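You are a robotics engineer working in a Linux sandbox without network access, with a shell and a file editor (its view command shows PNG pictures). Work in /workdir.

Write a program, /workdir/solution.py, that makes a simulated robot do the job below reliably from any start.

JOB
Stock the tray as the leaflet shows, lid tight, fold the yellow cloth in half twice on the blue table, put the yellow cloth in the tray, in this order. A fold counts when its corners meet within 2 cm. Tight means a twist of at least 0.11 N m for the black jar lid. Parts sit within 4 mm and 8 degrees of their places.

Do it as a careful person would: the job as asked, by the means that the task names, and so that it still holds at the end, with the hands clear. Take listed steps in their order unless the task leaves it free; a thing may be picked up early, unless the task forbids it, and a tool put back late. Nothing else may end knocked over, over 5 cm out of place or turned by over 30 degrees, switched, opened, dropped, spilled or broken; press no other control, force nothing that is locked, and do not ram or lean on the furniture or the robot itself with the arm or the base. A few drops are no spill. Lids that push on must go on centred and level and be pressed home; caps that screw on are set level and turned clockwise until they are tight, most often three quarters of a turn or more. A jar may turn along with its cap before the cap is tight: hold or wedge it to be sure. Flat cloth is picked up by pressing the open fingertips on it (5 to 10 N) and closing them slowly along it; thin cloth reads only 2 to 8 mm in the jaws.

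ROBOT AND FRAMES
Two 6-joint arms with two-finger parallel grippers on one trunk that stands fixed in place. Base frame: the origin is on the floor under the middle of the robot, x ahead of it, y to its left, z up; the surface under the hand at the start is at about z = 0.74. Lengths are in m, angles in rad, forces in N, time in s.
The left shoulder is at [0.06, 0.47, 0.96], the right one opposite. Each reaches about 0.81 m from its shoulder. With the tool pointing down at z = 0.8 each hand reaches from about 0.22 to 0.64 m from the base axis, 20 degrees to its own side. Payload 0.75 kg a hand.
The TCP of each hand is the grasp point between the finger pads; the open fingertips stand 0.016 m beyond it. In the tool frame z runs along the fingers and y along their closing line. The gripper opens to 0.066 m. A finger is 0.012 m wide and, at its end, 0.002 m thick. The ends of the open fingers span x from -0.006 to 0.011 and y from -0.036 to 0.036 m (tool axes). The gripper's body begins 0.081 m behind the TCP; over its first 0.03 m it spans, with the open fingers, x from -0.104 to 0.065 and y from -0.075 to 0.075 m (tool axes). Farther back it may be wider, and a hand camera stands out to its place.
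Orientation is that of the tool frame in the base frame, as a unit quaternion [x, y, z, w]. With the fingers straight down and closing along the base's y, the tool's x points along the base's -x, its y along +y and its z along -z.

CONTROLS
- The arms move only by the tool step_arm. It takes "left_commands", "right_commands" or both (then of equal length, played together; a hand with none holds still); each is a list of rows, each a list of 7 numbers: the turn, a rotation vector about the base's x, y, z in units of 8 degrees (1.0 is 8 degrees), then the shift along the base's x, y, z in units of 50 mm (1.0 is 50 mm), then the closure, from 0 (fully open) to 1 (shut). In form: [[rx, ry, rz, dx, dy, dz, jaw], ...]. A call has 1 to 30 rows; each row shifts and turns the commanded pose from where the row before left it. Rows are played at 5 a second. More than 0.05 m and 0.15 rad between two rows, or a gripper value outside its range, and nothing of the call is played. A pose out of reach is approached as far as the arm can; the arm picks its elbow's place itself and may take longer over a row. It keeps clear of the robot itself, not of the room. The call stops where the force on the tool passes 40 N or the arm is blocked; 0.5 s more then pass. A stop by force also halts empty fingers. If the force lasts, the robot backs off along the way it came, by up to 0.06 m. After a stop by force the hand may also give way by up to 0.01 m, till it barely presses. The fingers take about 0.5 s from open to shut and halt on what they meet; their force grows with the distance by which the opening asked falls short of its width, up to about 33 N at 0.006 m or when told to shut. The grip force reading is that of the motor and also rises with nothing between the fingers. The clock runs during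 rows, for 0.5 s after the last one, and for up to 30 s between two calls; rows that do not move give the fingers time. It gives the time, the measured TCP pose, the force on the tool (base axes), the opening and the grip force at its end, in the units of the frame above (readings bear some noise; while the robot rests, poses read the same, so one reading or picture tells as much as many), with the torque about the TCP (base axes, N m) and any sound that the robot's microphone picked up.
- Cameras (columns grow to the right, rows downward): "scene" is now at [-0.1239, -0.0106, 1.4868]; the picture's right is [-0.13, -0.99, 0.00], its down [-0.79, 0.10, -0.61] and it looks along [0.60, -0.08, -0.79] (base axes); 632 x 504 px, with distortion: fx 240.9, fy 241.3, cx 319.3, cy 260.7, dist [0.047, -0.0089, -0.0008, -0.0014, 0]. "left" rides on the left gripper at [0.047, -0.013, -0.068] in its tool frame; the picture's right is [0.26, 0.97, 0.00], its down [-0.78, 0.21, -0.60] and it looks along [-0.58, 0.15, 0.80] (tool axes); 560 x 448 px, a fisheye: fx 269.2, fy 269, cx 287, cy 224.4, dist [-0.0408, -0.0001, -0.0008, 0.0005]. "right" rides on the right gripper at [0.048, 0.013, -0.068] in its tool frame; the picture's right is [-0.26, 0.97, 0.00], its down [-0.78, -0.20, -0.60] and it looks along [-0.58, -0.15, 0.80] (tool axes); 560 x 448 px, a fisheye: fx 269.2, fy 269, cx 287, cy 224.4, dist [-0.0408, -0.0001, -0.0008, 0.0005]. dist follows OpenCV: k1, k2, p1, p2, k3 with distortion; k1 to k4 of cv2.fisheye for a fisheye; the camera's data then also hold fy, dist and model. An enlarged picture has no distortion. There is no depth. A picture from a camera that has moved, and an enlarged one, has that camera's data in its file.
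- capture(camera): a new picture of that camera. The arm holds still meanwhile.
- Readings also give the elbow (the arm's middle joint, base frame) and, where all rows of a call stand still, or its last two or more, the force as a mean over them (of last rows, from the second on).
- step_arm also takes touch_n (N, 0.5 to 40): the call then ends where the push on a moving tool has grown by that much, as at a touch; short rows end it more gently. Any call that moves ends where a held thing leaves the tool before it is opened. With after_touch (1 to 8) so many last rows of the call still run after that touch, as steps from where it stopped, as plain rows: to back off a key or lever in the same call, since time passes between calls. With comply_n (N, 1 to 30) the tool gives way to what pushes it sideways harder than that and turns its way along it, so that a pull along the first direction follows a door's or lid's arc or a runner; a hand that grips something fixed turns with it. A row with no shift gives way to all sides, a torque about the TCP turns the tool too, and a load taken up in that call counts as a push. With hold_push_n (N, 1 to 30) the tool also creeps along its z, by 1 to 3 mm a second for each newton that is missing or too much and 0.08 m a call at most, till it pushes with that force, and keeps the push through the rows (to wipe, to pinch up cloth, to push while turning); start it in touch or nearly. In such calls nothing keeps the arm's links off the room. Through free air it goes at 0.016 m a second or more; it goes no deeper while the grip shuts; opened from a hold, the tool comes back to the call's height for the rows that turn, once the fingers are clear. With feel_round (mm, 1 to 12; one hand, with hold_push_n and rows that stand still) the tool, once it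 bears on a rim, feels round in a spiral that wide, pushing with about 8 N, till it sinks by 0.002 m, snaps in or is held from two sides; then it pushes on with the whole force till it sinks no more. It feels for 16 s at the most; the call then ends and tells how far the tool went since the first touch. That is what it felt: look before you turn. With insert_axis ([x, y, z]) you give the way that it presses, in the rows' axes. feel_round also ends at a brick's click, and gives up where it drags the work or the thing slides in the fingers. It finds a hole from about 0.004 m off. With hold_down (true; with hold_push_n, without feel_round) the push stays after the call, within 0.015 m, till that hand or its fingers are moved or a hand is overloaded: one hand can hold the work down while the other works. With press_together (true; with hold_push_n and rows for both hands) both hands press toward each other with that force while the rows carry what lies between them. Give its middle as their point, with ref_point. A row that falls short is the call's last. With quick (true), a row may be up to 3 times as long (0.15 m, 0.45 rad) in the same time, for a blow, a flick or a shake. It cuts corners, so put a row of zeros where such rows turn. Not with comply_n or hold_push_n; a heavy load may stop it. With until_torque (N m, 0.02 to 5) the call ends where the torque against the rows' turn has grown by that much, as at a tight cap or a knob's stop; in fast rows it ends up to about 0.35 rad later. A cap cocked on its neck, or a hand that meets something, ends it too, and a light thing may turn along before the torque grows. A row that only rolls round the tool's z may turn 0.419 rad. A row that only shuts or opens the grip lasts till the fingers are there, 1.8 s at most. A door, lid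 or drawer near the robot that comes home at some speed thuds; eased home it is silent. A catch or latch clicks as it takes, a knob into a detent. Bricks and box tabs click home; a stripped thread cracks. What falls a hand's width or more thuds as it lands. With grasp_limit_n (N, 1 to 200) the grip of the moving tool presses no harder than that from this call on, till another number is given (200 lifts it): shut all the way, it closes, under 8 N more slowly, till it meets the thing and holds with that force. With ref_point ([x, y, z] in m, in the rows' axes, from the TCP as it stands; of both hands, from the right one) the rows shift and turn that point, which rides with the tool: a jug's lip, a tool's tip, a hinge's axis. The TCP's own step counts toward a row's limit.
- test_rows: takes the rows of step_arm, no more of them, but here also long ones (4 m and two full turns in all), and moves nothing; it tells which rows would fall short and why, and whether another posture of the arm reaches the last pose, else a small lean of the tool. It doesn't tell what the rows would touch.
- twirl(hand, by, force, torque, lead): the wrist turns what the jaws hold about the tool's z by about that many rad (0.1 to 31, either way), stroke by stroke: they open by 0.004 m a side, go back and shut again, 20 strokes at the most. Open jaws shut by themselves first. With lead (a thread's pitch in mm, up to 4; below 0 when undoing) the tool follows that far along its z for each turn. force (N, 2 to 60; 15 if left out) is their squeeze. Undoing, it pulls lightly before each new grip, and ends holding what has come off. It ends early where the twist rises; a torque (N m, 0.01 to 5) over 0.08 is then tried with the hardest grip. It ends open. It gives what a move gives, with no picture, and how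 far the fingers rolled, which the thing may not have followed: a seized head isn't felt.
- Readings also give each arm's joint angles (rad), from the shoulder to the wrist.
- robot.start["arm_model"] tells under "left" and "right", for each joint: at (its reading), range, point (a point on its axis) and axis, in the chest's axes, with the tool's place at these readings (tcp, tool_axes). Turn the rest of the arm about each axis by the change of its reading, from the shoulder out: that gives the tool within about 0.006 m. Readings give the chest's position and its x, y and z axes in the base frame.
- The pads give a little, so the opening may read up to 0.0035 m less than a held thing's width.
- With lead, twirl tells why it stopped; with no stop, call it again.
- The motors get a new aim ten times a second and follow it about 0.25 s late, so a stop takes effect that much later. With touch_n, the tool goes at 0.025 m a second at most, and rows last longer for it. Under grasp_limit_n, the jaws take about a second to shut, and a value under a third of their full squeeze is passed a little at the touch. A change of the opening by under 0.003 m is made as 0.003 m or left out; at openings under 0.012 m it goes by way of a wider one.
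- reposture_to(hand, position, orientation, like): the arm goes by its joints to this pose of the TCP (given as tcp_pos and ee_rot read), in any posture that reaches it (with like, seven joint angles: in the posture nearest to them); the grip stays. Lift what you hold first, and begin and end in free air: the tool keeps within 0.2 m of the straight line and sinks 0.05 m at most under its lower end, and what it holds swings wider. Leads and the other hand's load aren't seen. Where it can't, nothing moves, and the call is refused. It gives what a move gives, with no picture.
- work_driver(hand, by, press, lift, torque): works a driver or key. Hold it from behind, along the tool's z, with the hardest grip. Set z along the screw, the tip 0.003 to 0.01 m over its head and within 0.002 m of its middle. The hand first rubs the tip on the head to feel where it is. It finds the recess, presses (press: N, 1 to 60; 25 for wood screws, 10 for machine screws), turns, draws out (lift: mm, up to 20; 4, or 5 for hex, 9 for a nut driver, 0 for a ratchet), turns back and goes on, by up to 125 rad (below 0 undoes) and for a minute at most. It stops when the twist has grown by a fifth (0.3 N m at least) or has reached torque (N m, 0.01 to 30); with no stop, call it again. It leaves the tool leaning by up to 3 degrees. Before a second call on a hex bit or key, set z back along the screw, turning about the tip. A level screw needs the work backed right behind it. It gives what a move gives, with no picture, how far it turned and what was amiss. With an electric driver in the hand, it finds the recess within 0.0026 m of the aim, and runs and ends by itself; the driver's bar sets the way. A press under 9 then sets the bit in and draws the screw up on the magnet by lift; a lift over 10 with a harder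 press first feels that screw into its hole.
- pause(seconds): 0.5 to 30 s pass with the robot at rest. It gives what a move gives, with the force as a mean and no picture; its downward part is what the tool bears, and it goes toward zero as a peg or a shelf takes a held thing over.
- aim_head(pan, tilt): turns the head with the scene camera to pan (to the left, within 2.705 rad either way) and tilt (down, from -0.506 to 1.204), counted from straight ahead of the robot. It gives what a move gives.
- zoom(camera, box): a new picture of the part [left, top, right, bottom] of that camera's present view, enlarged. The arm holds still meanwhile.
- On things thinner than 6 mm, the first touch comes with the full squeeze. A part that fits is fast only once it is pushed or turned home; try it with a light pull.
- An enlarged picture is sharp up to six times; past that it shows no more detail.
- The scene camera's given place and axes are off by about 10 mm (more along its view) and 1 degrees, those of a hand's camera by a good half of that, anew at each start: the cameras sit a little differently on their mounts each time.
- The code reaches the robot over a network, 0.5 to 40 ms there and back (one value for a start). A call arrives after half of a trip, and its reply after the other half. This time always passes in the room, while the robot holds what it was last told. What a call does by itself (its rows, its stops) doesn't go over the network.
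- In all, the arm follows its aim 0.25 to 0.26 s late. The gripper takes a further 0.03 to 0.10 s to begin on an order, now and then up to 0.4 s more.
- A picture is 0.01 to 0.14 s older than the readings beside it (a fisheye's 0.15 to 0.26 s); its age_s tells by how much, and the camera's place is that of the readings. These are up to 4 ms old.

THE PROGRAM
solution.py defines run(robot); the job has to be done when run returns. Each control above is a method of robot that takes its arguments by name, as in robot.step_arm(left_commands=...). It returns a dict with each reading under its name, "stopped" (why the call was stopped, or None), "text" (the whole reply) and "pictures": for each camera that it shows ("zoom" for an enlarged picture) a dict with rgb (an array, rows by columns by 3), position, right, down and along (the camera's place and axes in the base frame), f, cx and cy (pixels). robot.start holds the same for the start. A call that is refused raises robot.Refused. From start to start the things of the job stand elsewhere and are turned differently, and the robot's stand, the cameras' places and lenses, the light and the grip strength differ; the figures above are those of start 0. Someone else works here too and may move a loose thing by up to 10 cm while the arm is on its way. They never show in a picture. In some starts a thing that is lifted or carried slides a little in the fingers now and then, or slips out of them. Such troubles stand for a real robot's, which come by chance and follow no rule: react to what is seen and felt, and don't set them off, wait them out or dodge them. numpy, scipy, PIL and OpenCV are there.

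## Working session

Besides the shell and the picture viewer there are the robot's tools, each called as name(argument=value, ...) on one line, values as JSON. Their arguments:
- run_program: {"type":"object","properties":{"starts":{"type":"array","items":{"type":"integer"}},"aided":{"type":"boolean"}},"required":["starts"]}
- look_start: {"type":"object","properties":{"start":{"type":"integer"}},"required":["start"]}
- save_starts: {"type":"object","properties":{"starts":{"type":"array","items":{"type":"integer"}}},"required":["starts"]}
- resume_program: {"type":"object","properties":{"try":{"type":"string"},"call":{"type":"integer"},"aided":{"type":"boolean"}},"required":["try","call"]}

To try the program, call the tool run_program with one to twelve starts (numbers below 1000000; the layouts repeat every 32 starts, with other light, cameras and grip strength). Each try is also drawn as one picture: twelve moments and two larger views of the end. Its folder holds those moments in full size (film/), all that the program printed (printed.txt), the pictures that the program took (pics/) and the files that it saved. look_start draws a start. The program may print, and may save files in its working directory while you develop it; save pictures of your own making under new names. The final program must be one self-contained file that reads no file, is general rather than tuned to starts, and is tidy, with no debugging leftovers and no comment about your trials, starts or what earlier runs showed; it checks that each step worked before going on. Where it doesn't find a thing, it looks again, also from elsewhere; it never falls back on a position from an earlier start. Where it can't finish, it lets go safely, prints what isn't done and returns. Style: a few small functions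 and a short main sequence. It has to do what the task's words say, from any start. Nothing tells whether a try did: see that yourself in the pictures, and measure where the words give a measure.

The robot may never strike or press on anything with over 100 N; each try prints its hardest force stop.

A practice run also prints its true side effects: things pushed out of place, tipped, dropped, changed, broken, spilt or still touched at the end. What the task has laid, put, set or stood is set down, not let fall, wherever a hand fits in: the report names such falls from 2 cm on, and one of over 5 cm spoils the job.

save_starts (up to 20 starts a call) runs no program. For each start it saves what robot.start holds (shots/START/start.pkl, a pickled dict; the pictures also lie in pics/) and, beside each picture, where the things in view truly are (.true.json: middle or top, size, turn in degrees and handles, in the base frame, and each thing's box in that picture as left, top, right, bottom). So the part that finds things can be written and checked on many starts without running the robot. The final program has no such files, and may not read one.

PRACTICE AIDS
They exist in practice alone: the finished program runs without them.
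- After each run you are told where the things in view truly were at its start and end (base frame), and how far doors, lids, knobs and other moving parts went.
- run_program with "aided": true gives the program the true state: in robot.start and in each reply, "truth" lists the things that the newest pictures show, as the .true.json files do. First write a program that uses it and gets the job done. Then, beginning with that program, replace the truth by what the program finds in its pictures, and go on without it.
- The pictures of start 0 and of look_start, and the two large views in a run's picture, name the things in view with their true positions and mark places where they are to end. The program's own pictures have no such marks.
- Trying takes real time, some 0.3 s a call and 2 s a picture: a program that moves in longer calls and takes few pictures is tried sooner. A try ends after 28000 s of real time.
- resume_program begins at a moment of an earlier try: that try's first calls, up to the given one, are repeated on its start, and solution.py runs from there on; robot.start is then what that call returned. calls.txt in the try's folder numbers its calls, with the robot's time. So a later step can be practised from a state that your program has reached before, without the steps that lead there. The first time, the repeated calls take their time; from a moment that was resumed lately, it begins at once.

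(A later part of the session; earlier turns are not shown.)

```bash
cd /workdir; sed -n 283,293p src/85_handling.py; cat src/60_bench.py; cat src/30_arm.py
```

```text
    tips = [tip._replace(doubt=min([tip.doubt, 3] + [k.doubt for k in known + [last] if k and length(k.at - tip.at) < 0.06]))
            for tip in outline.tips()]
    lefts = [({left: best_pinching(bench, left, outline.spots(tip))}, tip) for tip in tips] + [({}, last)] * holding(left)
    for fetching, tip in lefts[:len(tips)]:
        pick = best_pinching(bench, right, outline.spots(tip))
        for picks, other in lefts:
            far, doubts, effort_left = length(other.at - tip.at), tip.doubt + min(other.doubt, 3), sum(p.cost / 4 + 1.5 * holding(left) for p in picks.values())
            if far > 0.35 and last and length(other.at - last.at) < 0.06 and outline.share < 0.7:  # opposite corners would fold it in two
                side = best_pinching(bench, right, outline.beside(tip, 0.09))
                yield Chord(effort_left + side.cost / 4 + doubts + 2, {**picks, right: side}, other, tip._replace(doubt=3))
            if 0.18 < far < 0.35:
# ---------------------------------------------------------------- the bench: calibration and map

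LEAFLET_UP = np.array([0.55, 0, 1])  # the slope of the leaflet's face
TRUNK = (0.175, 0.835)  # x of the front and z of the top of the deck between the arms


def looking(wrist, target, heading):
    """Tool pose with the wrist at a given place and the hand camera turned to the target."""
    pose = tool(wrist, heading)
    for _ in range(3):
        have, want = pose[:3, :3] @ unit((-0.35, 0, 0.94)), unit(target - apply(pose, (0.047, 0, 0.132)))
        pose = nudged(pose, np.r_[0, 0, 0, np.cross(have, want)])
    return pose @ frame((0, 0, 0.2))


class Bench:
    """The robot at its table: both arms, the head camera and the tray, in one calibrated frame."""

    # wrist places and headings from which each hand camera looks at the tray to calibrate its arm
    SIGHTS = {"right": [((0.23, -0.40, 1.12), 10), ((0.23, -0.16, 1.04), 10), ((0.23, -0.16, 1.04), 90),
                        ((0.50, -0.18, 1.06), 90), ((0.50, -0.18, 1.11), -60), ((0.51, -0.40, 1.06), -30)],
              "left": [((0.30, 0.20, 1.14), 10), ((0.21, -0.05, 1.06), 10), ((0.21, -0.06, 1.02), -95),
                       ((0.39, 0.02, 1.06), -125), ((0.46, 0.10, 1.06), 10), ((0.48, 0.20, 1.06), -40)]}

    def __init__(self, robot):
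        self.robot = robot
        self.left, self.right = self.arms = Arm(robot, "left"), Arm(robot, "right")
        self.head, self.correction, self.tray = None, np.eye(4), None
        self.bounds, self.desk, self.leaflet, self.heap = None, None, None, np.zeros((0, 3))
        self.parts = make_parts()
        self.loose = list(self.parts)

    @property
    def time(self):
        return max(arm.reply["time"] for arm in self.arms)

    def park(self, *arms):
        """Take the hands up and aside, out of the head camera's way."""
        for arm in arms or self.arms:
            home = tool((0.3, 0.45 * arm.sign, 1.06))
            if length(gap(arm.pose, home)) > 0.05:
                arm.move(raised(arm.pose, max(TABLE + 0.17 - arm.pose[2, 3], 0)), home, speed=0.24)

    def look(self, centre=None, radius=0.1):
        """A head picture: the whole view, or enlarged to a ball of this radius."""
        if centre is None:
            self.head = self.robot.capture(camera="scene")["pictures"]["scene"]
            return View(self.head, self.correction)
        whole = View(self.head, self.correction)
        size = np.array(whole.rgb.shape[1::-1])
        depth = (centre - whole.eye) @ whole.pose[:3, 2]
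        half = size * np.clip(self.head["f"] * radius / depth / size[1], 1 / 14, 0.49)
        middle = np.clip(whole.project(centre), half, size - half)
        box = [int(round(v)) for v in np.r_[middle - half, middle + half]]
        return View(self.robot.zoom(camera="scene", box=box)["pictures"]["zoom"], self.correction)

    def find_tray(self):
        """Find the tray, and by it the true pose of the head camera over the table."""
        for pan, tilt in ((0.0, 0.88), (-0.35, 0.8), (0.35, 0.95)):
            self.robot.aim_head(pan=pan, tilt=tilt)
            self.tray = Tray(rough_tray(self.look()))
            view = self.look(self.tray.pose[:3, 3], 0.19)
            x, share = fit_shape([view], self.tray, lambda x: [view.pose @ inv(nudged(view.pose, x)) @ self.tray.pose],
                                 [0.03] * 6, reaches=(24, 12, 8, 5, 3, 2))
            trace("head", np.round(x * ([1e3] * 3 + [57] * 3), 1), share)  #DEV
            if share[0] > 0.5:
                self.correction = nudged(view.pose, x) @ inv(view.pose)
                return
        raise Trouble("the tray was not found")

    def track_tray(self):
        """Follow the tray if it has been moved; gives the picture of it."""
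        for attempt in range(2):
            start = rough_tray(self.look()) if attempt else self.tray.pose
            view = self.look(start[:3, 3], 0.19)
            x, share = fit_shape([view], self.tray, lambda x: [nudged(start, np.r_[x[:2], 0, 0, 0, x[2]])],
                                 [0.02, 0.02, 0.05], reaches=(12, 8, 5, 3, 2))
            move = nudged(start, np.r_[x[:2], 0, 0, 0, x[2]]) @ inv(self.tray.pose)
            trace("tray", share, np.round(x * 1000, 1))  #DEV
            if share[0] > 0.45:
                if length(apply(move, self.tray.hole("stick")) - self.tray.hole("stick")) > 0.002:
                    self.move_tray(move)
                break
        return view

    def move_tray(self, move):
        for thing in [self.tray] + [part for part in self.parts if part not in self.loose]:
            thing.pose = move @ thing.pose

    def calibrate(self):
        """Fit the arms' errors and the tray's place to hand pictures of the tray."""
        views, first = [], self.tray.pose
        for arm in self.arms:
            for wrist, heading in self.SIGHTS[arm.side]:
                arm.move(looking(wrist, apply(first, (0.03, 0, 0.02)), heading), speed=0.24)
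                views.append((arm, arm.look()))
            self.park(arm)
        self.fit(views)

    def fit(self, views):
        first = self.tray.pose

        def parts(x):
            return {self.left: x[:18], self.right: x[18:36]}, nudged(first, np.r_[x[36:38], 0, 0, 0, x[38]])

        def place(x):
            errors, tray = parts(x)
            return [inv(arm.camera_correction(view.q, errors[arm])) @ tray for arm, view in views]

        x, shares = fit_shape([view for _, view in views], self.tray, place, np.r_[ARM_SPREAD, ARM_SPREAD, 0.02, 0.02, 0.03],
                              reaches=(45, 30, 20, 12, 8, 5, 3, 2))
        errors, self.tray.pose = parts(x)
        self.left.error, self.right.error = errors[self.left], errors[self.right]
        self.correction = self.tray.pose @ inv(first) @ self.correction
        trace("calibrated", np.round(shares, 2), self.tray.pose[:3, 3], np.degrees(turn_of(self.tray.pose)))  #DEV
        for arm in self.arms: trace(arm.side, np.round(np.degrees(arm.error[:6]), 2), np.round(arm.error[6:] * 1000, 1))  #DEV
        if np.median(shares.reshape(2, -1), 1).min() < 0.55:
            raise Trouble("the hand cameras could not make out the tray")

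    def map_table(self):
        """Find the blue table's bounds and the face of the leaflet that stands on it."""
        view, grid = self.look(), plane_grid((0.1, -0.8), (1.1, 0.8), 0.005, TABLE)
        pixels = view.project(grid)
        blue = (sample(view.likeness("table"), pixels) > 0.3) & view.contains(pixels)
        blue = grid[largest(blue) > 0]
        self.bounds = ConvexHull(blue[:, :2]).equations
        along = frame(turn=np.radians(wrapped(4 * cv2.minAreaRect(np.float32(blue[:, :2]))[2]) / 4) * UP)
        self.desk = along @ frame((np.percentile(apply(inv(along), blue)[:, 0], 0.5), 0, TABLE))
        trace("desk", self.desk[:3, 3], np.degrees(turn_of(self.desk)[2]))  #DEV
        view = self.look(apply(self.tray.pose, (0.2, 0.2, 0.05)), 0.25)
        places = plane_grid(*apply(self.tray.pose, [(0.1, 0, 0), (0.3, 0.5, 0)])[:, :2], 0.005, TABLE).reshape(-1, 3)
        white, along = view.likeness("white"), np.linspace(0.01, 0.1, 8)[:, None]
        face = np.r_[along * (0, -2, 0) + 0.006 * LEAFLET_UP, along * LEAFLET_UP + (0, -0.006, 0)]
        beside = np.r_[along * (0, -2, 0) - (0.008, 0, 0), along * LEAFLET_UP + (0, 0.008, 0)]
        best = (-np.inf, None)
        for turn in (frame(turn=np.radians(yaw) * UP) for yaw in range(-12, 13, 2)):
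            on, off = (sample(white, view.project(places[:, None] + apply(turn, p))).mean(1) for p in (face, beside))
            best = max(best, ((on - off).max(), shifted(turn, places[(on - off).argmax()])), key=lambda b: b[0])
        trace("leaflet", best[0], best[1][:3, 3], np.degrees(turn_of(best[1])[2]))  #DEV
        self.leaflet = apply(best[1], [(0, -y, 0) + z * LEAFLET_UP for y in np.linspace(0, 0.42, 29)
                                       for z in np.linspace(0, 0.265, 20)])

    def on_table(self, points, margin=0.0):
        return (np.asarray(points)[..., :2] @ self.bounds[:, :2].T + self.bounds[:, 2]).max(-1) < -margin

    def spot(self, x, y, z=0.0):
        """The place x behind the table's near edge, y to the left of the tray and z over the table."""
        return apply(self.desk, (x, y + apply(inv(self.desk), self.tray.surface(0.02))[:, 1].max(), z))

    def table_places(self, step, margin=0.0):
        """Places on the table that the tray and the leaflet leave free."""
        places = plane_grid((0.15, -0.6), (0.85, 0.7), step, TABLE).reshape(-1, 3)
        places = places[self.on_table(places, margin) & ~self.tray.covers(places, margin)]
        return places[cKDTree(self.leaflet[:, :2]).query(places[:, :2])[0] > 0.012 + margin]

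    def overlook(self):
        """Pictures of the table and the tray, the head's first, each with the places to search in it."""
        self.park()
        tray_view = self.track_tray()
        on_table, on_tray = self.table_places(0.004, 0.004), self.tray.surface(0.004)
        yield self.look(apply(self.tray.pose, (0.05, 0.33, 0.02)), 0.36), on_table
        yield tray_view, on_tray[on_tray[:, 2] < TABLE + 0.01]
        yield tray_view, on_tray[on_tray[:, 2] > TABLE + 0.01]
        for arm, y in ((self.left, 0.4), (self.right, 0.15), (self.left, 0.2)):
            target = apply(self.tray.pose, (0, y, 0))
            self.travel(arm, looking(target + 0.38 * UP + 0.12 * unit(arm.shoulder - target), target,
                                     bearing(target - arm.shoulder)))
            view = arm.look()
            self.park(arm)
            yield view, on_table

    def survey(self, wanted, distrust=False):
        """Map the cloth and the loose parts anew, looking from elsewhere too until the wanted part is found."""
        for i, (view, places) in enumerate(self.overlook()):
            if i == 0:
                grid = plane_grid((0.15, -0.6), (0.85, 0.7), 0.01, TABLE + 0.01)
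                cloth = (sample(view.likeness("cloth"), view.project(grid)) > 0.3) & self.on_table(grid)
                depth = cv2.distanceTransform(largest(cloth & ~self.tray.covers(grid, 0.03)), cv2.DIST_L2, 3)
                self.heap = (grid + np.minimum(0.012 * depth, 0.055)[..., None] * UP)[depth > 0]
            for part in self.loose if i == 0 else [wanted]:
                pose = part.search(view, places)
                part.pose = part.pose if pose is None and (i or part is not wanted) else pose
            if wanted.pose is not None and (i or not distrust):
                return
        if wanted.pose is None:
            raise Trouble(f"the {wanted.name} was not found")

    def obstacles(self, but=None):
        parts = [apply(part.pose, part.surface()[0]) for part in self.parts if part is not but and part.pose is not None]
        return np.concatenate([self.tray.surface(), self.leaflet, self.heap, *parts])

    def travel(self, arm, goal, load=None):
        """Go to the goal over whatever is in the way. `load` is a carried part and its pose in the tool."""
        things = self.obstacles(load and load[0])
        tree = cKDTree(things)
        carried = apply(load[1], load[0].surface(0.01)[0]) if load else np.zeros((1, 3))
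        start, level = arm.pose, max(arm.pose[2, 3], goal[2, 3])
        for lift in np.arange(0, 0.25, 0.02):
            ends = [arm.within_reach(raised(pose, level + lift - pose[2, 3])) for pose in (start, goal)]
            way = arm.swing(*ends)
            if all(clearance(pose, arm.width, things) > 0.015 and tree.query(apply(pose, carried))[0].min() > 0.022
                   and pose[2, 3] > level - 0.02 for pose in way):
                break
        return arm.move(*way, goal, speed=0.24)


def clearance(pose, width, things):
    """How far the hand is from these points, and its body from the table and the robot's trunk."""
    x, _, z = apply(pose, BODY).T
    body = min(z.min() - TABLE, np.maximum(x - TRUNK[0], z - TRUNK[1]).min()) - 0.008
    return min(hand_distance(apply(inv(pose), things), width).min(), body)


# ---------------------------------------------------------------- arms

OPEN = 0.066
WRIST, REACH = (0, 0, -0.2), 0.594  # the wrist in tool axes, and how far from the shoulder it may go
PINCH, TIPS = np.array([0.002, 0, 0.01]), np.array([0.002, 0, 0.016])  # in tool axes: where the fingers hold, and end
BODY = np.array([(-0.12, 0, -0.081), (0.068, 0, -0.058), (0, 0.078, -0.08), (0, -0.078, -0.08)])  # its corners
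JOINTS = [0, 1, 3, 4, 5, 6]
SLACK = np.array([1.5, 13, 5, 2, 2.5, 1.5]) * 1e-3  # how far friction lets each joint trail its aim (rad)
STIFFNESS = np.array([60, 265, 227, 10, 37, 10])  # of each joint (N m/rad)
# spread of an arm's errors: joint zeros, place and turn of its base, place and turn of its camera
ARM_SPREAD = np.r_[0.03, 0.02, 0.02, 0.08, 0.04, 0.05, [0.004] * 3, [0.01] * 3, [0.006] * 3, [0.008] * 3]


def closure_for(width):
    return float(np.clip(1 - width / OPEN, 0, 1))


def hand_distance(points, width):
    """Rough distance of points (tool axes) from a gripper that is open by `width`."""
    x, y, z = np.moveaxis(points, -1, 0)
    y, back = np.abs(y), 0.016 - z
    out = y - width / 2

    def box(x0, x1, half, z0, z1):
        return np.max([x0 - x, x - x1, y - half, z0 - z, z - z1], 0)

    fingers = np.max([-back, back - 0.1, -out, 0.9 * (out - np.minimum(0.003 + 0.48 * back, 0.04)),
                      -x - 0.006 - 0.2 * back, 0.9 * (x - np.minimum(0.007 + 0.45 * back, 0.035))], 0)
    return np.min([fingers, box(-0.035, 0.04, 0.078, -0.25, -0.08), box(0.035, 0.068, 0.028, -0.1, -0.058),
                   box(-0.12, 0, 0.026, -0.15, -0.081)], 0)


class Arm:
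    """One arm: its calibrated kinematics and its moves. All poses are true poses, not readings."""

    def __init__(self, robot, side):
        self.robot, self.side = robot, side
        model = robot.start["arm_model"][side]
        chest = np.array(robot.start["chest position"])
        self.zero = np.array(model["at"])[JOINTS]
        self.pivots = np.array(model["point"])[JOINTS] + chest
        self.axes = unit(np.array(model["axis"])[JOINTS])
        self.home = frame(model["tcp"] + chest, Rotation.from_matrix(np.array(model["tool_axes"]).T).as_rotvec())
        self.shoulder = self.pivots[1]
        self.sign = np.sign(self.shoulder[1])
        self.limits = np.array(model["range"])[JOINTS] + [0.04, -0.04]
        self.limits[2, 0] = 0.6  # never quite stretched out
        self.error = np.zeros(len(ARM_SPREAD))
        self.camera = inv(self.read_pose(robot.start)) @ stated_pose(robot.start["pictures"][side])
        self.reply, self.closure, self.drive, self.push = robot.start, 0.0, np.zeros(6), 0.0

    def read_pose(self, reply):
        return frame(reply[self.side + "_tcp_pos"], Rotation.from_quat(reply[self.side + "_ee_rot"]).as_rotvec())

    def chain(self, q):
        """Nominal tool pose and Jacobian at the joint angles q."""
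        pose, pivots, axes = np.eye(4), [], []
        for pivot, axis, angle in zip(self.pivots, self.axes, q - self.zero):
            pivots.append(apply(pose, pivot))
            axes.append(pose[:3, :3] @ axis)
            link = frame(turn=axis * angle)
            link[:3, 3] = pivot - link[:3, :3] @ pivot
            pose = pose @ link
        pose = pose @ self.home
        return pose, np.vstack([np.cross(axes, pose[:3, 3] - np.array(pivots)).T, np.transpose(axes)])

    def base(self, error):
        return frame(self.shoulder + error[6:9], error[9:12]) @ frame(-self.shoulder)

    def correction(self, q, error):
        """What turns a pose read at the joint angles q into the true one."""
        return self.base(error) @ self.chain(q + error[:6])[0] @ inv(self.chain(q)[0])

    def camera_correction(self, q, error):
        read = self.chain(q)[0]
        mount = nudged(self.camera, error[12:]) @ inv(self.camera)
        return self.correction(q, error) @ read @ mount @ inv(read)

    @property
    def q(self):
        return np.array(self.reply[self.side + "_joint angles"])[JOINTS]

    @property
    def pose(self):
        return self.correction(self.q, self.error) @ self.read_pose(self.reply)

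    @property
    def width(self):
        return self.reply[self.side + "_grip_width"]

    @property
    def force(self):
        return np.array(self.reply[self.side + "_ft_force"])

    def pose_at(self, q):
        return self.base(self.error) @ self.chain(q + self.error[:6])[0]

    def joints_for(self, pose, q=None):
        """Joint readings at which the tool has this pose, searched from q, and whether it gets there."""
        pose = inv(self.base(self.error)) @ pose
        if q is None:
            wrist, sense = apply(pose, WRIST) - self.shoulder, self.axes[0, 2]
            elbow = 0.2 + 2 * np.arccos(min(length(wrist) / 0.606, 0.99))
            shoulder = 1.47 - elbow / 2 - np.arcsin(wrist[2] / length(wrist))
            q = np.array([np.radians(bearing(wrist)) * sense, shoulder, elbow, 0, 0, 0])
            q[3:] = Rotation.from_rotvec(turn_of(inv(self.chain(q)[0]) @ pose)).as_euler("ZYZ") * [sense, 1, sense]
        else:
            q = q + self.error[:6]
        for _ in range(20):
            now, jacobian = self.chain(q)
            miss = gap(now, pose)
            if length(miss) < 1e-5:
                break
            step = np.linalg.solve(jacobian.T @ jacobian + 1e-5 * np.eye(6), jacobian.T @ miss)
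            q = q + step * min(1, 0.4 / np.abs(step).max())
        return q - self.error[:6], length(miss) < 1e-3

    def stretch(self, pose):
        return length(apply(pose, WRIST) - self.shoulder)

    def strain(self, pose):
        """How awkward this pose is for the arm: 0 at ease, infinite out of reach."""
        if not 0.22 < self.stretch(pose) < REACH:
            return np.inf
        q, found = self.joints_for(pose)
        if not found or q[4] < 0.25 or np.any(q < self.limits[:, 0]) or np.any(q > self.limits[:, 1]):
            return np.inf
        return max(self.stretch(pose) - 0.55, 0) * 25 + max(0.6 - q[4], 0) * 3 + (q[3] / 2) ** 2 + (q[5] / 2.5) ** 2

    def within_reach(self, pose):
        out = apply(pose, WRIST) - self.shoulder
        level = length(out[:2])
        return shifted(pose, -np.r_[out[:2], 0] / level * max(level - np.sqrt((REACH - 0.002) ** 2 - out[2] ** 2), 0))

    def swing(self, start, end):
        """Poses on the way from start to end when the joints turn evenly."""
        a, b = self.joints_for(start, self.q)[0], self.joints_for(end)[0]
        way = gap(start, end)
        count = int(max(length(way[:3]) / 0.04, np.abs(b - a).max() / 0.13, length(way[3:]) / 0.13)) + 1
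        return [self.pose_at(a + (b - a) * k / count) for k in range(count + 1)]

    def aim(self, q):
        """The commanded pose that holds the joints at q against sag, friction and what the hand pushes down on."""
        sag = np.array([0, -0.012 - 0.016 * np.sin(q[1] + 0.2), -0.01, 0, 0.002, 0])
        bend = -self.push * self.chain(q)[1][2] / STIFFNESS if self.push else 0
        return self.chain(q + sag + bend + SLACK * self.drive)[0]

    def rows(self, poses, counts, push=0.0):
        """Rows that take the tool through these poses, with so many rows for each, pushing down with this force."""
        true, q, rows = self.pose, self.joints_for(self.pose, self.q)[0], []
        aim, self.push = self.aim(q), push
        for pose, count in zip(poses, counts):
            for k in range(1, count + 1):
                before, q = q, self.joints_for(nudged(true, gap(true, pose) * k / count), q)[0]
                self.drive = np.where(np.abs(q - before) > 0.001, np.sign(q - before), self.drive)
                step, aim = gap(aim, self.aim(q)), self.aim(q)
                parts = int(max(length(step[:3]) / 0.049, length(step[3:]) / 0.145)) + 1
                rows += [np.r_[step[3:] / np.radians(8), step[:3] / 0.05] / parts] * parts
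            true = pose
        return [[*map(float, row), self.closure] for row in rows]

    def counts(self, poses, speed):
        """How many rows each leg through the poses takes at this speed."""
        ways = [gap(start, end) for start, end in zip([self.pose, *poses], poses)]
        return [int(max(length(way[:3]) * 5, length(way[3:]) * 1.6) / speed) + 1 for way in ways]

    def play(self, rows, **options):
        return play_both({self: rows}, **options)

    def rest(self, count=1):
        return [[0.0] * 6 + [self.closure]] * count

    def move(self, *poses, speed=0.2, **options):
        """Go through the poses in straight lines; gives why the move was stopped, if it was."""
        stopped = self.play(self.rows(poses, self.counts(poses, speed)), **options)
        trace("move", self.side, np.round(poses[-1][:3, 3], 4), np.round(gap(poses[-1], self.pose) * ([1e3] * 3 + [57] * 3), 1), self.force, self.width, stopped or "")  #DEV
        return stopped

    def lower(self, pose):
        """Go down to the pose in shrinking steps that correct sideways; gives whether nothing halted the hand."""
        stalls = 0
        while (height := self.pose[2, 3] - pose[2, 3]) > 0.0012 and stalls < 3:
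            down, push = min(height, max(height / 2, 0.004), 0.015), self.force[2]
            stopped = self.move(raised(pose, height - down), speed=0.08)
            stalled = self.pose[2, 3] - pose[2, 3] > height - 0.3 * down
            stalls = 3 if stopped or stalled and self.force[2] > max(push, 0) + 10 else (stalls + 1) * stalled
        return height < 0.004

    def rise(self, height, **options):
        """Come up off what the hand bears on: at first the arm only unbends."""
        start, back = self.pose, unit(self.give(UP))
        for _ in range(4):
            if self.pose[2, 3] < start[2, 3] + 0.001:
                self.move(shifted(self.pose, 0.009 * back), speed=0.1)
        self.move(raised(start, height), speed=0.1, **options)

    def way(self, direction):
        """A true direction in the axes of the rows."""
        q = self.joints_for(shifted(self.pose, 0.005 * direction), self.q)[0]
        return unit(gap(self.chain(self.joints_for(self.pose, self.q)[0])[0], self.chain(q)[0])[:3])

    def give(self, force):
        """How far beyond a thing the tool must be aimed to push on it with this force."""
        slopes = self.chain(self.q)[1][:3]
        return slopes @ (force @ slopes / STIFFNESS)

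    def press(self, force, rows=None, **options):
        """Bear down with this force, at rest or through the rows; being soft, the arm is aimed aslant for it."""
        axis = self.way(-UP) if "feel_round" in options else unit(self.give(-UP))
        stopped = self.play(rows or self.rest(5), hold_push_n=force, insert_axis=axis.tolist(), **options)
        trace("press", self.side, np.round(self.pose[:3, 3], 4), self.force, self.reply[self.side + "_ft_torque"], self.width, (stopped or "")[:70])  #DEV
        self.drive[1] = 1
        return stopped

    def ease(self):
        """Take the push away again, without lifting."""
        for _ in range(4):
            if self.force[2] > 5:
                self.play([[0.0, 0.0, 0.0, *map(float, self.give(UP * min(self.force[2] - 2, 12)) / 0.05), self.closure]])

    def grip(self, width, wait=4, **options):
        self.closure = closure_for(width)
        self.play(self.rest(wait), **options)
        return self.width

    def look(self, box=None):
        self.play(self.rest())
        q = self.q
        if box is None:
            picture = self.robot.capture(camera=self.side)["pictures"][self.side]
        else:
            picture = self.robot.zoom(camera=self.side, box=box)["pictures"]["zoom"]
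        view = View(picture, self.camera_correction(q, self.error), self.pose, self.width)
        view.q = q
        return view


def play_both(rows, **options):
    """Play each arm's rows at once; gives why they were stopped, if they were."""
    most = max(map(len, rows.values()))
    for i in range(0, most, 30):
        reply = next(iter(rows)).robot.step_arm(**options, **{
            arm.side + "_commands": (rows[arm] + arm.rest(most))[i:min(i + 30, most)] for arm in rows})
        for arm in rows:
            arm.reply = reply
        if reply["stopped"]:
            break
    return reply["stopped"]


def together(paths, speed=0.2, **options):
    """Take both hands through their poses at once; `paths` gives equally many for each arm."""
    counts = np.max([arm.counts(poses, speed) for arm, poses in paths.items()], 0)
    stopped = play_both({arm: arm.rows(poses, counts) for arm, poses in paths.items()}, **options)
    for arm, poses in paths.items(): trace("move2", arm.side, np.round(poses[-1][:3, 3], 4), np.round(gap(poses[-1], arm.pose) * ([1e3] * 3 + [57] * 3), 1), arm.force, arm.width, stopped or "")  #DEV
    return stopped
```

```bash
cd /workdir; cat src/10_geometry.py src/20_view.py; wc -l src/*.py
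```

```text
from collections import namedtuple
from functools import cached_property

import cv2
import numpy as np
from scipy.spatial import ConvexHull, cKDTree
from scipy.spatial.transform import Rotation

TABLE = 0.74  # height of the table top; the arms are calibrated against it
UP = np.array([0.0, 0.0, 1.0])


class Trouble(Exception):
    """A step could not be done."""


# ---------------------------------------------------------------- geometry

def unit(v):
    v = np.asarray(v, float)
    return v / (np.linalg.norm(v, axis=-1, keepdims=True) + 1e-12)


def length(v):
    return np.linalg.norm(v, axis=-1)


def frame(at=(0, 0, 0), turn=(0, 0, 0)):
    """4 x 4 pose from a place and a rotation vector."""
    pose = np.eye(4)
    pose[:3, :3] = cv2.Rodrigues(np.array(turn, float))[0]
    pose[:3, 3] = at
    return pose


def turn_of(pose):
    return Rotation.from_matrix(pose[:3, :3]).as_rotvec()


def apply(pose, points):
    return np.asarray(points, float) @ pose[:3, :3].T + pose[:3, 3]


def inv(pose):
    return np.linalg.inv(pose)


def shifted(pose, by):
    return frame(by) @ pose


def raised(pose, by):
    return shifted(pose, by * UP)


def nudged(pose, x):
    """The pose shifted by x[:3] and turned about its own origin by x[3:], in base axes."""
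    return frame(pose[:3, 3] + x[:3], x[3:]) @ frame(-pose[:3, 3]) @ pose


def gap(start, end):
    """The nudge that takes start to end."""
    return np.r_[end[:3, 3] - start[:3, 3], turn_of(end @ inv(start))]


def tool(at, heading=0.0, lean=0.0):
    """Tool pose whose fingers point down, leaning by `lean` towards `heading` (degrees)."""
    return frame(at, np.radians(heading) * UP) @ frame(turn=(0, np.radians(180 - lean), 0))


def bearing(v):
    return np.degrees(np.arctan2(v[1], v[0]))


def towards(degrees):
    return np.array([np.cos(np.radians(degrees)), np.sin(np.radians(degrees)), 0.0])


def wrapped(degrees):
    return (degrees + 180) % 360 - 180


def solve(residual, x, spread, rounds=3, tolerance=np.inf):
    """Robust Gauss-Newton with a zero-mean prior; gives the solution and its information."""
    x, spread = np.array(x, float), np.asarray(spread, float)
    for _ in range(rounds):
        r = residual(x)
        slope = np.stack([(residual(x + d) - r) / 1e-4 for d in np.diag(spread * 1e-4)], 1)
        weighted = slope.T / (1 + (r / tolerance) ** 2)
        information = weighted @ slope + np.eye(len(x))
        x -= spread * np.linalg.solve(information, weighted @ r + x / spread)
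    return x, information / np.outer(spread, spread)


# ---------------------------------------------------------------- pictures

COLOURS = {"table": (90, 130, 165), "white": (190, 203, 198), "balm": (220, 240, 125), "green": (67, 135, 93),
           "lime": (95, 215, 102), "brown": (56, 53, 55), "label": (38, 87, 170), "orange": (190, 114, 67),
           "wood": (92, 61, 48), "black": (51, 55, 58), "cloth": (205, 180, 75)}


def stated_pose(picture):
    pose = frame(picture["position"])
    axes = np.array([picture["right"], picture["down"], picture["along"]]).T
    pose[:3, :3] = Rotation.from_matrix(axes).as_matrix()
    return pose


class View:
    """A picture together with the corrected pose of its camera."""

    def __init__(self, picture, correction, hand=None, width=0.0):
        self.picture, self.hand, self.width = picture, hand, width
        self.rgb = np.asarray(picture["rgb"], np.float32)
        self.smooth = blur(self.rgb, 0.9)
        self.pose = correction @ stated_pose(picture)
        self.eye, self.maps = self.pose[:3, 3], {}

    @cached_property
    def plain(self):
        """The picture in a standard light, going by the colour that the blue table shows."""
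        pixels = self.project(plane_grid((0.3, -0.4), (0.7, 0.45), 0.005, TABLE))
        rgb = sample(self.smooth, pixels)[self.contains(pixels)]
        blueness = rgb[:, 2] / (rgb[:, 0] + 10)
        table = rgb[blueness > max(0.85 * np.percentile(np.r_[blueness, 0], 90), 1)]
        return np.float32(self.smooth * COLOURS["table"] / np.median(table, 0)) if len(table) > 30 else self.smooth

    def likeness(self, name):
        """How much each pixel looks like a colour, from 0 to 1."""
        if name not in self.maps:
            have, want = self.plain + 15, np.add(COLOURS[name], 15)
            tint = length(have / have.sum(-1, keepdims=True) - want / want.sum())
            shade = np.log(have.sum(-1) / want.sum())
            self.maps[name] = np.float32(np.exp(-(tint / 0.08) ** 2 - (shade / 0.8) ** 2))
        return self.maps[name]

    def project(self, points):
        p = self.picture
        x, y, z = np.moveaxis((np.asarray(points, float) - self.eye) @ self.pose[:3, :3], -1, 0)
        k = p.get("dist")
        if p.get("model") == "fisheye":
            r = np.hypot(x, y) + 1e-12
            angle = np.arctan2(r, z)
            scale = angle * np.polyval([k[3], k[2], k[1], k[0], 1], angle ** 2) / r
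            a, b = x * scale, y * scale
        else:
            a, b = x / np.maximum(z, 1e-3), y / np.maximum(z, 1e-3)
            if k is not None:
                r2 = np.minimum(a * a + b * b, 3.0)
                scale = np.polyval([k[4], k[1], k[0], 1], r2)
                a, b = (a * scale + 2 * k[2] * a * b + k[3] * (r2 + 2 * a * a),
                        b * scale + 2 * k[3] * a * b + k[2] * (r2 + 2 * b * b))
        return np.stack([p["cx"] + p["f"] * a, p["cy"] + p.get("fy", p["f"]) * b], -1)

    def contains(self, pixels):
        size = np.array(self.rgb.shape[1::-1])
        inside = np.all((pixels > 2) & (pixels < size - 3), axis=-1)
        if self.picture.get("model") == "fisheye":
            inside &= length(pixels - size / 2) < 0.49 * size[0]
        return inside

    def hidden(self, points):
        """Which of these points lie behind the fingers of the hand that goes with this view."""
        if self.hand is None:
            return np.zeros(np.shape(points)[:-1], bool)
        points, eye = apply(inv(self.hand), points), apply(inv(self.hand), self.eye)
        ray = unit(points - eye)[..., None, :]
        near = np.maximum(-ray @ eye - 0.075, 0.03)
        steps = np.minimum(near + np.arange(0, 0.11, 0.004), length(points - eye)[..., None])
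        return hand_distance(eye + ray * steps[..., None], self.width).min(-1) < 0.0015


def sample(image, pixels):
    """Bilinear values of an image at an array of pixel positions."""
    count = pixels[..., 0].size
    flat = np.zeros((-count % 1024 + count, 2), np.float32)
    flat[:count] = pixels.reshape(-1, 2)
    values = cv2.remap(image, flat.reshape(-1, 1024, 2), None, cv2.INTER_LINEAR, borderMode=cv2.BORDER_REPLICATE)
    return values.reshape(len(flat), -1)[:count].reshape(pixels.shape[:-1] + image.shape[2:])


def blur(image, sigma):
    return cv2.GaussianBlur(np.asarray(image, np.float32), (0, 0), sigma)


def largest(mask):
    """The largest patch of a mask, without specks and threads."""
    count, labels, stats, _ = cv2.connectedComponentsWithStats(cv2.morphologyEx(np.uint8(mask), cv2.MORPH_OPEN, np.ones((3, 3))))
    return np.uint8(labels == 1 + stats[1:, cv2.CC_STAT_AREA].argmax() if count > 1 else labels)


def plane_grid(low, high, step, z):
    xs, ys = (np.arange(a, b, step) for a, b in zip(low, high))
    return np.stack(np.meshgrid(xs, ys, [z], indexing="ij"), -1)[:, :, 0]


def edge_pixels(view, edges, pose):
    """Picture positions and inward normals of a shape's edge points."""
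    points, along, inward = edges[:3]
    at, ahead, inside = (view.project(apply(pose, points + 1e-4 * d)) for d in (0, along, inward))
    normal = unit((ahead - at)[:, ::-1] * [1, -1])
    return at, normal * np.sign(((inside - at) * normal).sum(1))[:, None]


def find_edges(view, shape, pose, reach):
    """For each edge point of the shape, the best matching picture edge within `reach` pixels."""
    edges = shape.edges(apply(inv(pose), view.eye), reach)
    at, normal = edge_pixels(view, edges, pose)
    steps = np.arange(-reach - 1, reach + 1.01, 0.5)
    strength = shape.contrast(sample(view.smooth, at[:, None] + steps[:, None] * normal[:, None]), edges, reach)
    steps = steps[1:-1]
    best = (strength * np.exp(-0.3 * (steps / reach) ** 2)).argmax(1)
    inner = np.clip(best, 1, len(steps) - 2)
    before, peak, after = (strength[np.arange(len(at)), inner + d] for d in (-1, 0, 1))
    offset = steps[inner] + 0.5 * np.clip((after - before) / np.maximum(2 * (2 * peak - before - after), 1e-3), -1, 1)
    seen = view.contains(at) & ~view.hidden(apply(pose, edges[0]))
    found = seen & (best == inner) & (peak > 4)
    targets = at + (offset - edges[3])[:, None] * normal
    return edges[0][found], targets[found], normal[found], seen.sum()


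def fit_shape(views, shape, place, spread, x=None, reaches=(8, 5, 3, 2)):
    """Fit x so that the shape at the poses place(x), one for each view, lies on the pictures' edges.

    Gives x and, for each view, the share of the shape's visible edges that match.
    """
    x = np.zeros(len(spread)) if x is None else x
    for reach in reaches:
        matches = [find_edges(view, shape, pose, reach) for view, pose in zip(views, place(x))]

        def misses(x):
            return [((view.project(apply(pose, points)) - targets) * normals).sum(1)
                    for view, pose, (points, targets, normals, _) in zip(views, place(x), matches)]

        noise = max(1.0, reach / 2)
        x = solve(lambda x: np.concatenate(misses(x)) / noise, x, spread, 3, 0.5)[0]
    return x, np.array([(np.abs(miss) < 1.2).sum() / max(match[3], 30) for miss, match in zip(misses(x), matches)])


   94 src/10_geometry.py
  145 src/20_view.py
  258 src/30_arm.py
   80 src/40_tray.py
  145 src/50_parts.py
  213 src/60_bench.py
  310 src/70_stock.py
  131 src/80_cloth.py
  472 src/85_handling.py
   58 src/90_main.py
 1906 total
```

```bash
cd /workdir; cat src/70_stock.py
```

```text
# ---------------------------------------------------------------- stocking the tray

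DEPTH = 0.02  # of the holes
LID_RESTS, LID_SINKS = 0.047, 0.005  # how high on the jar the loose lid rests, and how far it screws down
LID_TURN, STEP = 540, 8  # degrees: the length of its thread, and one row of turning
TIGHT = 0.11  # N m
PLAY = 0.016  # how much wider than a part the fingers open


def opening(part, play=PLAY):
    return min(2 * part.girth(part.grip) + play, OPEN)


def effort(arm, pose, width, things):
    """The cost of working at this pose: infinite where the arm cannot get or the hand does not fit."""
    if arm.stretch(pose) > REACH:
        return np.inf
    room = min(clearance(raised(pose, up), width, things) for up in (0, 0.03))
    if room < 0.003:
        return np.inf
    return arm.strain(pose) + 0.1 * arm.strain(arm.within_reach(raised(pose, 0.06))) + 0.01 / min(room, 0.02)


def holds(part, pose):
    """Ways to take the part at this pose: (lean, tool pose) for the fingers round its gripping height."""
    if pose[2, 2] > 0.5:
        ways = [(lean, heading) for lean in (0, 10, 20, 30, 36, 42) for heading in range(0, 360, 15)]
    else:
        ways = [(lean, bearing(pose[:3, 2]) + flip) for lean in (-40, -35, -28, -20, 0, 15, 30, 50) for flip in (0, 180)]
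    return [(lean, tool(apply(pose, UP * part.grip), heading, lean) @ frame(-PINCH)) for lean, heading in ways]


def best_placing(arm, part, held, goals, things):
    """The cheapest of the goal poses for a part with this pose in the tool: (cost, tool pose)."""
    poses = [goal @ inv(held) for goal in goals]
    return min(((effort(arm, pose, opening(part, 0.008), things), pose) for pose in poses), key=lambda p: p[0])


def best_move(bench, arm, part, pose, goals):
    """The cheapest way for an arm to take the part at `pose` to one of the goals: (cost, tool pose to take it)."""
    things, best, placings = bench.obstacles(part), (np.inf, None), {}
    for lean, hand in holds(part, pose):
        cost = effort(arm, hand, opening(part), things) + abs(lean) / 15
        cost += sum(2 * (length(gap(hand, missed) * [30, 30, 30, 1, 1, 1]) < 0.6) for missed in part.misses[1:])
        if cost < best[0]:
            key = lean if pose[2, 2] > 0.5 else hand.tobytes()
            if key not in placings:
                placings[key] = best_placing(arm, part, inv(hand) @ pose, goals, things)[0]
            best = min(best, (cost + placings[key], hand), key=lambda b: b[0])
    return best


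def spins(pose):
    return [pose @ frame(turn=np.radians(spin) * UP) for spin in range(0, 360, 15)]


def seat(bench, part):
    """The part's pose when it is in its place."""
    if part.name == "lid":
        return frame(bench.tray.hole("jar") + (LID_RESTS - DEPTH) * UP)
    return frame(bench.tray.hole(part.name) - DEPTH * UP)


def resting(part, spot, heading=None):
    stance = part.stance(heading)
    return shifted(stance, spot - apply(stance, UP * part.height / 2) * [1, 1, 0])


def plan(bench, part, wanted):
    """Arm, tool pose to take the part, and where to set it down out of the wanted part's way or on its own; None is its seat."""
    right, seats = bench.right, spins(seat(bench, part))
    cost, hand = best_move(bench, right, part, part.pose, seats) if part is wanted else (np.inf, None)
    best = (cost, right, hand, None)
    spots = bench.table_places(0.02, 0.05)
    spots = spots if part is wanted else spots[length(spots - wanted.pose[:3, 3]) > 0.16]
    room = cKDTree(bench.obstacles(part)[:, :2]).query(spots[:, :2])[0]
    far = np.max([length(spots - arm.shoulder) for arm in bench.arms], 0)
    for tried, spot in enumerate(spots[np.argsort(far - 2 * np.minimum(room, 0.07))[:12]]):
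        if best[0] < 6 + 2 * tried:
            break
        upright = resting(part, spot)
        stops = [(best_move(bench, right, part, upright, seats)[0] + 2, upright)]
        for heading in range(-135, 181, 45) if part.pose[2, 2] < 0.5 else ():
            pose = resting(part, spot, heading)
            stops.append((2 + min(best_move(bench, right, part, pose, seats)[0],
                                  best_move(bench, right, part, pose, spins(upright))[0] / 4 + stops[0][0]), pose))
        for later, pose in sorted(stops, key=lambda stop: stop[0]):
            for arm in bench.arms if later < best[0] else ():
                now, hand = best_move(bench, arm, part, part.pose, spins(pose))
                best = min(best, (later + now / 4, arm, hand, pose), key=lambda b: b[0])
    trace("cost", cost, best[0])  #DEV
    return best[1:] if best[0] < np.inf else None


def next_move(bench, wanted):
    """The part to move and the plan for it: the wanted one, or else the nearest one that may be in its way."""
    parts = [part for part in bench.loose if part.pose is not None and length(part.pose[:3, 3] - wanted.pose[:3, 3]) < 0.15]
    for part in sorted(parts, key=lambda part: length(part.pose[:3, 3] - wanted.pose[:3, 3]))[:3]:
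        if way := plan(bench, part, wanted):
            return part, *way
    raise Trouble(f"no hand can get at the {wanted.name}")


def approach(bench, arm, part, hand, width):
    """Bring the hand to this pose at the part, following it by the hand's camera; gives whether it is still there."""
    held, top = inv(hand) @ part.pose, apply(part.pose, part.surface()[0])[:, 2].max()
    arm.closure = closure_for(width)
    bench.travel(arm, arm.within_reach(raised(hand, max(top + 0.04 - hand[2, 3], 0.03))))
    for height in (0.012, 0):
        pose, share = part.refine([arm.look()], part.pose, reach=0.008)
        trace("take", part.name, round(share, 2), np.round(gap(part.pose, pose)[:3] * 1000, 1), np.round(gap(pose @ inv(held), arm.pose) * 1000, 1))  #DEV
        if share > 0.42:
            part.pose = pose
        elif len(part.misses) % 2 == 0:  # after a miss and a new look, go by the head's camera alone
            return False
        if not arm.lower(raised(part.pose @ inv(held), height)):
            return False
    return True


def gripping(arm, part):
    return arm.width > part.girth(part.grip)


def take(bench, arm, part, hand):
    """Grip the part; gives its pose in the tool, or None if the hand has missed it."""
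    if approach(bench, arm, part, hand, opening(part)):
        held = inv(arm.pose) @ part.pose
        held[1, 3] -= apply(held, UP * part.grip)[1]
        if abs(arm.grip(0, 5) - 2 * part.girth(part.grip) + 0.001) < 0.004:
            part.misses = []
            return held
    part.misses.append(hand)
    let_go(arm, part)
    return None


def let_go(arm, part):
    arm.grip(opening(part, 0.01))
    arm.move(raised(arm.pose, 0.02), speed=0.08)
    arm.move(arm.within_reach(raised(arm.pose, 0.05)))


def sight_held(bench, arm, part, held):
    """The part's pose in the tool as the hand's and the head's cameras show it now: it may have slid down."""
    hand = arm.pose
    views = [arm.look(), bench.look(apply(hand @ held, UP * part.height / 2), 0.06)]
    views[1].hand, views[1].width = hand, arm.width
    best = (0.35, held)
    for slide in np.arange(0, min(part.height - part.grip + 0.004, 0.03), 0.007):
        if best[0] < 0.6:
            pose, share = part.refine(views, raised(hand @ held, -slide), [0.004, 0.001, 0.004, 0.015, 0.15, 0.015], hand)
            trace("held", part.name, slide, round(share, 2), np.round(gap(held, inv(hand) @ pose) * ([1e3] * 3 + [57] * 3), 1))  #DEV
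            best = max(best, (share - 2 * slide, inv(hand) @ pose), key=lambda b: b[0])
    return best[1]


def put(bench, arm, part, held, stop):
    """Carry the part to the stop, or without one to its seat, and lower it there; gives whether it got there."""
    goal = seat(bench, part) if stop is None else stop
    rim = 0 if stop is not None else 0.004 if part.name == "lid" else DEPTH
    hand = best_placing(arm, part, held, spins(goal), bench.obstacles(part))[1]
    arm.move(raised(arm.pose, 0.02), speed=0.1)
    if gripping(arm, part):
        bench.travel(arm, arm.within_reach(raised(hand, rim + 0.04)), (part, held))
    for _ in range(4):
        if gripping(arm, part):
            arm.lower(raised(hand, rim + 0.022))
        if not gripping(arm, part):
            break
        held = sight_held(bench, arm, part, held)
        hand = min((pose @ inv(held) for pose in spins(goal)), key=lambda pose: length(gap(hand, pose)))
        if arm.lower(raised(hand, rim + 0.002)):
            arm.lower(hand)
        if rim and arm.pose[2, 3] - hand[2, 3] > min(rim / 2, 0.004):
            arm.press(4, feel_round=4)
        part.pose = arm.pose @ held
        trace("put", part.name, np.round(gap(hand, arm.pose) * 1000, 1))  #DEV
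        if not rim or part.pose[2, 3] - goal[2, 3] < rim / 2 + 0.0005:
            arm.ease()
            return True
        arm.move(raised(hand, rim + 0.03), speed=0.1)
    return False


def seated(bench, part):
    """Whether the head camera shows the part in its place; if it only shows it near there, that becomes its pose."""
    bench.park()
    bench.track_tray()
    goal = seat(bench, part)
    view = bench.look(apply(goal, UP * part.grip), 0.07)
    pose, share = part.refine([view], goal, [0.002, 0.002, 0.002, 0.05, 0.05, 1e-3])
    trace("seated", part.name, round(share, 2), np.round(gap(goal, pose) * ([1e3] * 3 + [57] * 3), 1), part.match(view, frame(), goal[None, :3, 3]))  #DEV
    if share > (0.75 if part.name == "lid" else 0.45):
        part.pose = goal
        return True
    near = goal[:3, 3] + plane_grid((-0.014, -0.014), (0.015, 0.015), 0.002, 0.003).reshape(-1, 3)
    scores = part.match(view, frame(), near)
    part.pose = frame(near[scores.argmax()]) if scores.max() > 0.25 else None
    return False


def stock(bench, wanted):
    """Bring a part to its place, by way of a free spot if the right hand cannot take it there at once."""
    seen = False
    for _ in range(14):
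        if not seen:
            bench.survey(wanted, distrust=len(wanted.misses) % 4 == 2)
        seen, (part, arm, hand, stop) = False, next_move(bench, wanted)
        trace("plan", part.name, arm.side, hand[:3, 3], np.round(hand[:3, 2], 2), None if stop is None else (stop[:3, 3], stop[:3, 2]))  #DEV
        held, start = take(bench, arm, part, hand), part.pose
        if held is None:
            continue
        done = put(bench, arm, part, held, stop)
        if not done and gripping(arm, part):
            put(bench, arm, part, held, start)
        let_go(arm, part)
        if done and stop is None:
            if seated(bench, part):
                return bench.loose.remove(part)
            seen = part.pose is not None
    raise Trouble(f"the {wanted.name} could not be brought to its place")


def draw_tray(bench, goal, near):
    """Slide the tray by its front wall till it is so near to this pose."""
    arm, grip = bench.right, tool((0.004 - Tray.HALF[0], -0.075, 0.03), 90)
    for _ in range(3):
        bench.park()
        bench.track_tray()
        trace("draw", np.round(gap(bench.tray.pose, goal) * ([1e3] * 3 + [57] * 3), 1))  #DEV
        if length(gap(bench.tray.pose, goal) * [1, 1, 1, 0, 0, 0.15]) < near:
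            return
        arm.closure = closure_for(0.04)
        bench.travel(arm, raised(bench.tray.pose @ grip, 0.04))
        if arm.lower(bench.tray.pose @ grip) and arm.grip(0) > 0.004:
            arm.move(goal @ grip, speed=0.05)
            bench.move_tray(goal @ inv(bench.tray.pose))
        arm.grip(0.04)
        arm.move(raised(arm.pose, 0.05))
    raise Trouble("the tray could not be moved")


def on_lid(lid, heading):
    return tool(apply(lid.pose, UP * 0.007), heading) @ frame(-TIPS * UP)


def stroke(bench, arm, lid):
    """Headings of the longest clockwise turn that the hand can give the lid."""
    things, best, headings = bench.obstacles(lid), [], []
    for heading in range(168, -180, -STEP):
        fits = arm.strain(on_lid(lid, heading)) < np.inf and clearance(on_lid(lid, heading), OPEN, things) > 0.002
        headings = headings + [heading] if fits else []
        best = max(best, headings, key=len)
    return best[max(len(best) // 2 - 12, 0):][:24]


def turn_lid(arm, lid, steps, share):
    """Press the gripped lid down with a share of the grip's force and turn it by some steps; gives the twists."""
    axis, twists, force = frame(lid.pose[:3, 3]), [], max(share * arm.reply["right_grip_force"], 14)
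    arm.drive[1] = 1
    arm.play(arm.rows([arm.pose], [1], force) + arm.rest())
    start=arm.pose; trace("loaded", arm.force)  #DEV
    for run in np.array_split(range(steps), steps // 9 + 1):
        turns = [axis @ frame(turn=np.radians(-STEP * (k + 1)) * UP) @ inv(axis) @ arm.pose for k in range(len(run))]
        if arm.press(force, arm.rows(turns, [1] * len(turns), force)):
            arm.push = 0.0
            return []
        twists.append(arm.reply["right_ft_torque"][2])
    a=arm.pose  #DEV
    arm.move(arm.pose)
    trace("unloaded", steps, round(np.degrees(np.arccos(-a[2,2]))), round(force,1), twists, "slid", np.round(1000*(apply(a,TIPS)-apply(start,TIPS)),1), "back", np.round(1000*(fingertips(arm)-apply(a,TIPS)),1), arm.force)  #DEV
    return twists


def screw_down(bench, lid):
    """Turn the lid stroke by stroke, pressing the jar fast in its hole; gives whether the twist has risen enough."""
    arm, turned, idle, share = bench.right, 0, [], 0.5
    headings = stroke(bench, arm, lid)
    for _ in range(14 * (len(headings) > 5)):
        lid.pose = raised(lid.pose, seat(bench, lid)[2, 3] - LID_SINKS * min(turned / LID_TURN, 1) - lid.pose[2, 3])
        if take(bench, arm, lid, on_lid(lid, headings[0])) is None:
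            bench.park()
            bench.track_tray()
            lid.pose = seat(bench, lid)
            continue
        twists = turn_lid(arm, lid, len(headings) - 1, share)
        let_go(arm, lid)
        bench.look(apply(bench.tray.pose,(0.06,0.04,0.03)),0.12); j,l,t=truth('white tester jar'),truth('black jar lid'),truth('wooden tray'); trace("twist", turned, round(np.mean(twists or 0),2), *((j['yaw'], l['yaw'], l['centre'][2], t['centre'][:2], t['yaw']) if j else ()))  #DEV
        if turned < LID_TURN / 2:
            idle += twists
        elif turned >= LID_TURN and twists:
            if np.mean(twists) > np.median(idle) + TIGHT:
                return True
            share = min(share + 0.07, 0.7)
        turned += STEP * (len(headings) - 1) * bool(twists)
    return False


def tighten(bench, lid):
    """Screw the lid down with the hand upright, for which the tray may have to stand nearer for a while."""
    home, out = bench.tray.pose, (lid.pose[:3, 3] - bench.right.shoulder) * [1, 1, 0]
    draw_tray(bench, shifted(home, -unit(out) * max(length(out) - 0.568, 0)), 0.016)
    tight = screw_down(bench, lid)
    draw_tray(bench, home, 0.03)
    lid.pose = raised(seat(bench, lid), -LID_SINKS)
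    if not tight:
        raise Trouble("the lid did not get tight")
```

```bash
cd /workdir; ls runs | tail -14; cat exp/h5.py; grep -E "step|chord|flat|trouble|apart|smooth" runs/047_start200/printed.txt | cut -c1-170 | head -90
```

```text
046_start82
046_start87
047_start118
047_start133
047_start194
047_start196
047_start200
047_start202
047_start27
047_start28
047_start29
047_start30
047_start82
047_start87
VARIANTS={(0.4457, 0.3152, 1.0028, 0.2819, -0.0625, 1.067): {'name': '38-0', 'ridges': ((0.038, 0.022, -0.002), (0.036, 0.017, 0.004))}, (0.3186, 0.153, 1.0155, 0.3384, -0.0982, 0.9848): {'name': '42-0', 'ridges': ((0.042, 0.022, -0.002), (0.036, 0.017, 0.004))}, (0.3775, 0.2689, 0.9884, 0.3486, -0.0506, 0.9896): {'name': '38-1', 'ridges': ((0.038, 0.022, -0.003), (0.036, 0.017, 0.008))}, (0.4739, 0.3382, 0.997, 0.3454, -0.0712, 1.0204): {'name': '42-1', 'ridges': ((0.042, 0.022, -0.003), (0.036, 0.017, 0.008))}, (0.3585, 0.2142, 1.0513, 0.3385, -0.0975, 0.9739): {'name': '38-1', 'ridges': ((0.038, 0.022, -0.003), (0.036, 0.017, 0.008))}, (0.3191, 0.1526, 1.0277, 0.3292, -0.1264, 1.0316): {'name': '42-0', 'ridges': ((0.042, 0.022, -0.002), (0.036, 0.017, 0.004))}, (0.3185, 0.1527, 1.0666, 0.3234, -0.1409, 1.0217): {'name': '38-0', 'ridges': ((0.038, 0.022, -0.002), (0.036, 0.017, 0.004))}, (0.3616, 0.2079, 1.0078, 0.2792, -0.0729, 1.0837): {'name': '42-1', 'ridges': ((0.042, 0.022, -0.003), (0.036, 0.017, 0.008))}, (0.3059, 0.1775, 1.0785, 0.3401, -0.0915, 1.0027): {'name': '38-1', 'ridges': ((0.038, 0.022, -0.003), (0.036, 0.017, 0.008))}, (0.3617, 0.2087, 1.0028, 0.3419, -0.0843, 1.0086): {'name': '42-0', 'ridges': ((0.042, 0.022, -0.002), (0.036, 0.017, 0.004))}, (0.3003, 0.187, 1.0828, 0.3511, -0.0256, 0.9526): {'name': '42-1', 'ridges': ((0.042, 0.022, -0.003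), (0.036, 0.017, 0.008))}, (0.2775, 0.0796, 1.0579, 0.3186, -0.1522, 1.0203): {'name': '38-0', 'ridges': ((0.038, 0.022, -0.002), (0.036, 0.017, 0.004))}}
VARIANT=dict(limit=650)
def run(robot):
    VARIANT.update(VARIANTS[min(VARIANTS,key=lambda k:length(np.r_[robot.start['left_tcp_pos'],robot.start['right_tcp_pos']]-k))]); RIDGES[2]=VARIANT['ridges']
    robot=Rec(robot); b=Bench(robot); set_up(b); clear_table(b); b.park(); trace('variant',VARIANT); b.heap=b.heap[:0]
    for attempt in range(4):
        try:
            if attempt: put_down(b); take_back(b)
            checkpoint(b,'cloth'); fold_twice(b,1)
        except robot.Refused as e: print(e); trace('refused',e); return
        except Exception as e: print(repr(e)); trace('trouble',repr(e),traceback.format_exc()[-600:])
        if b.time>560: return
```

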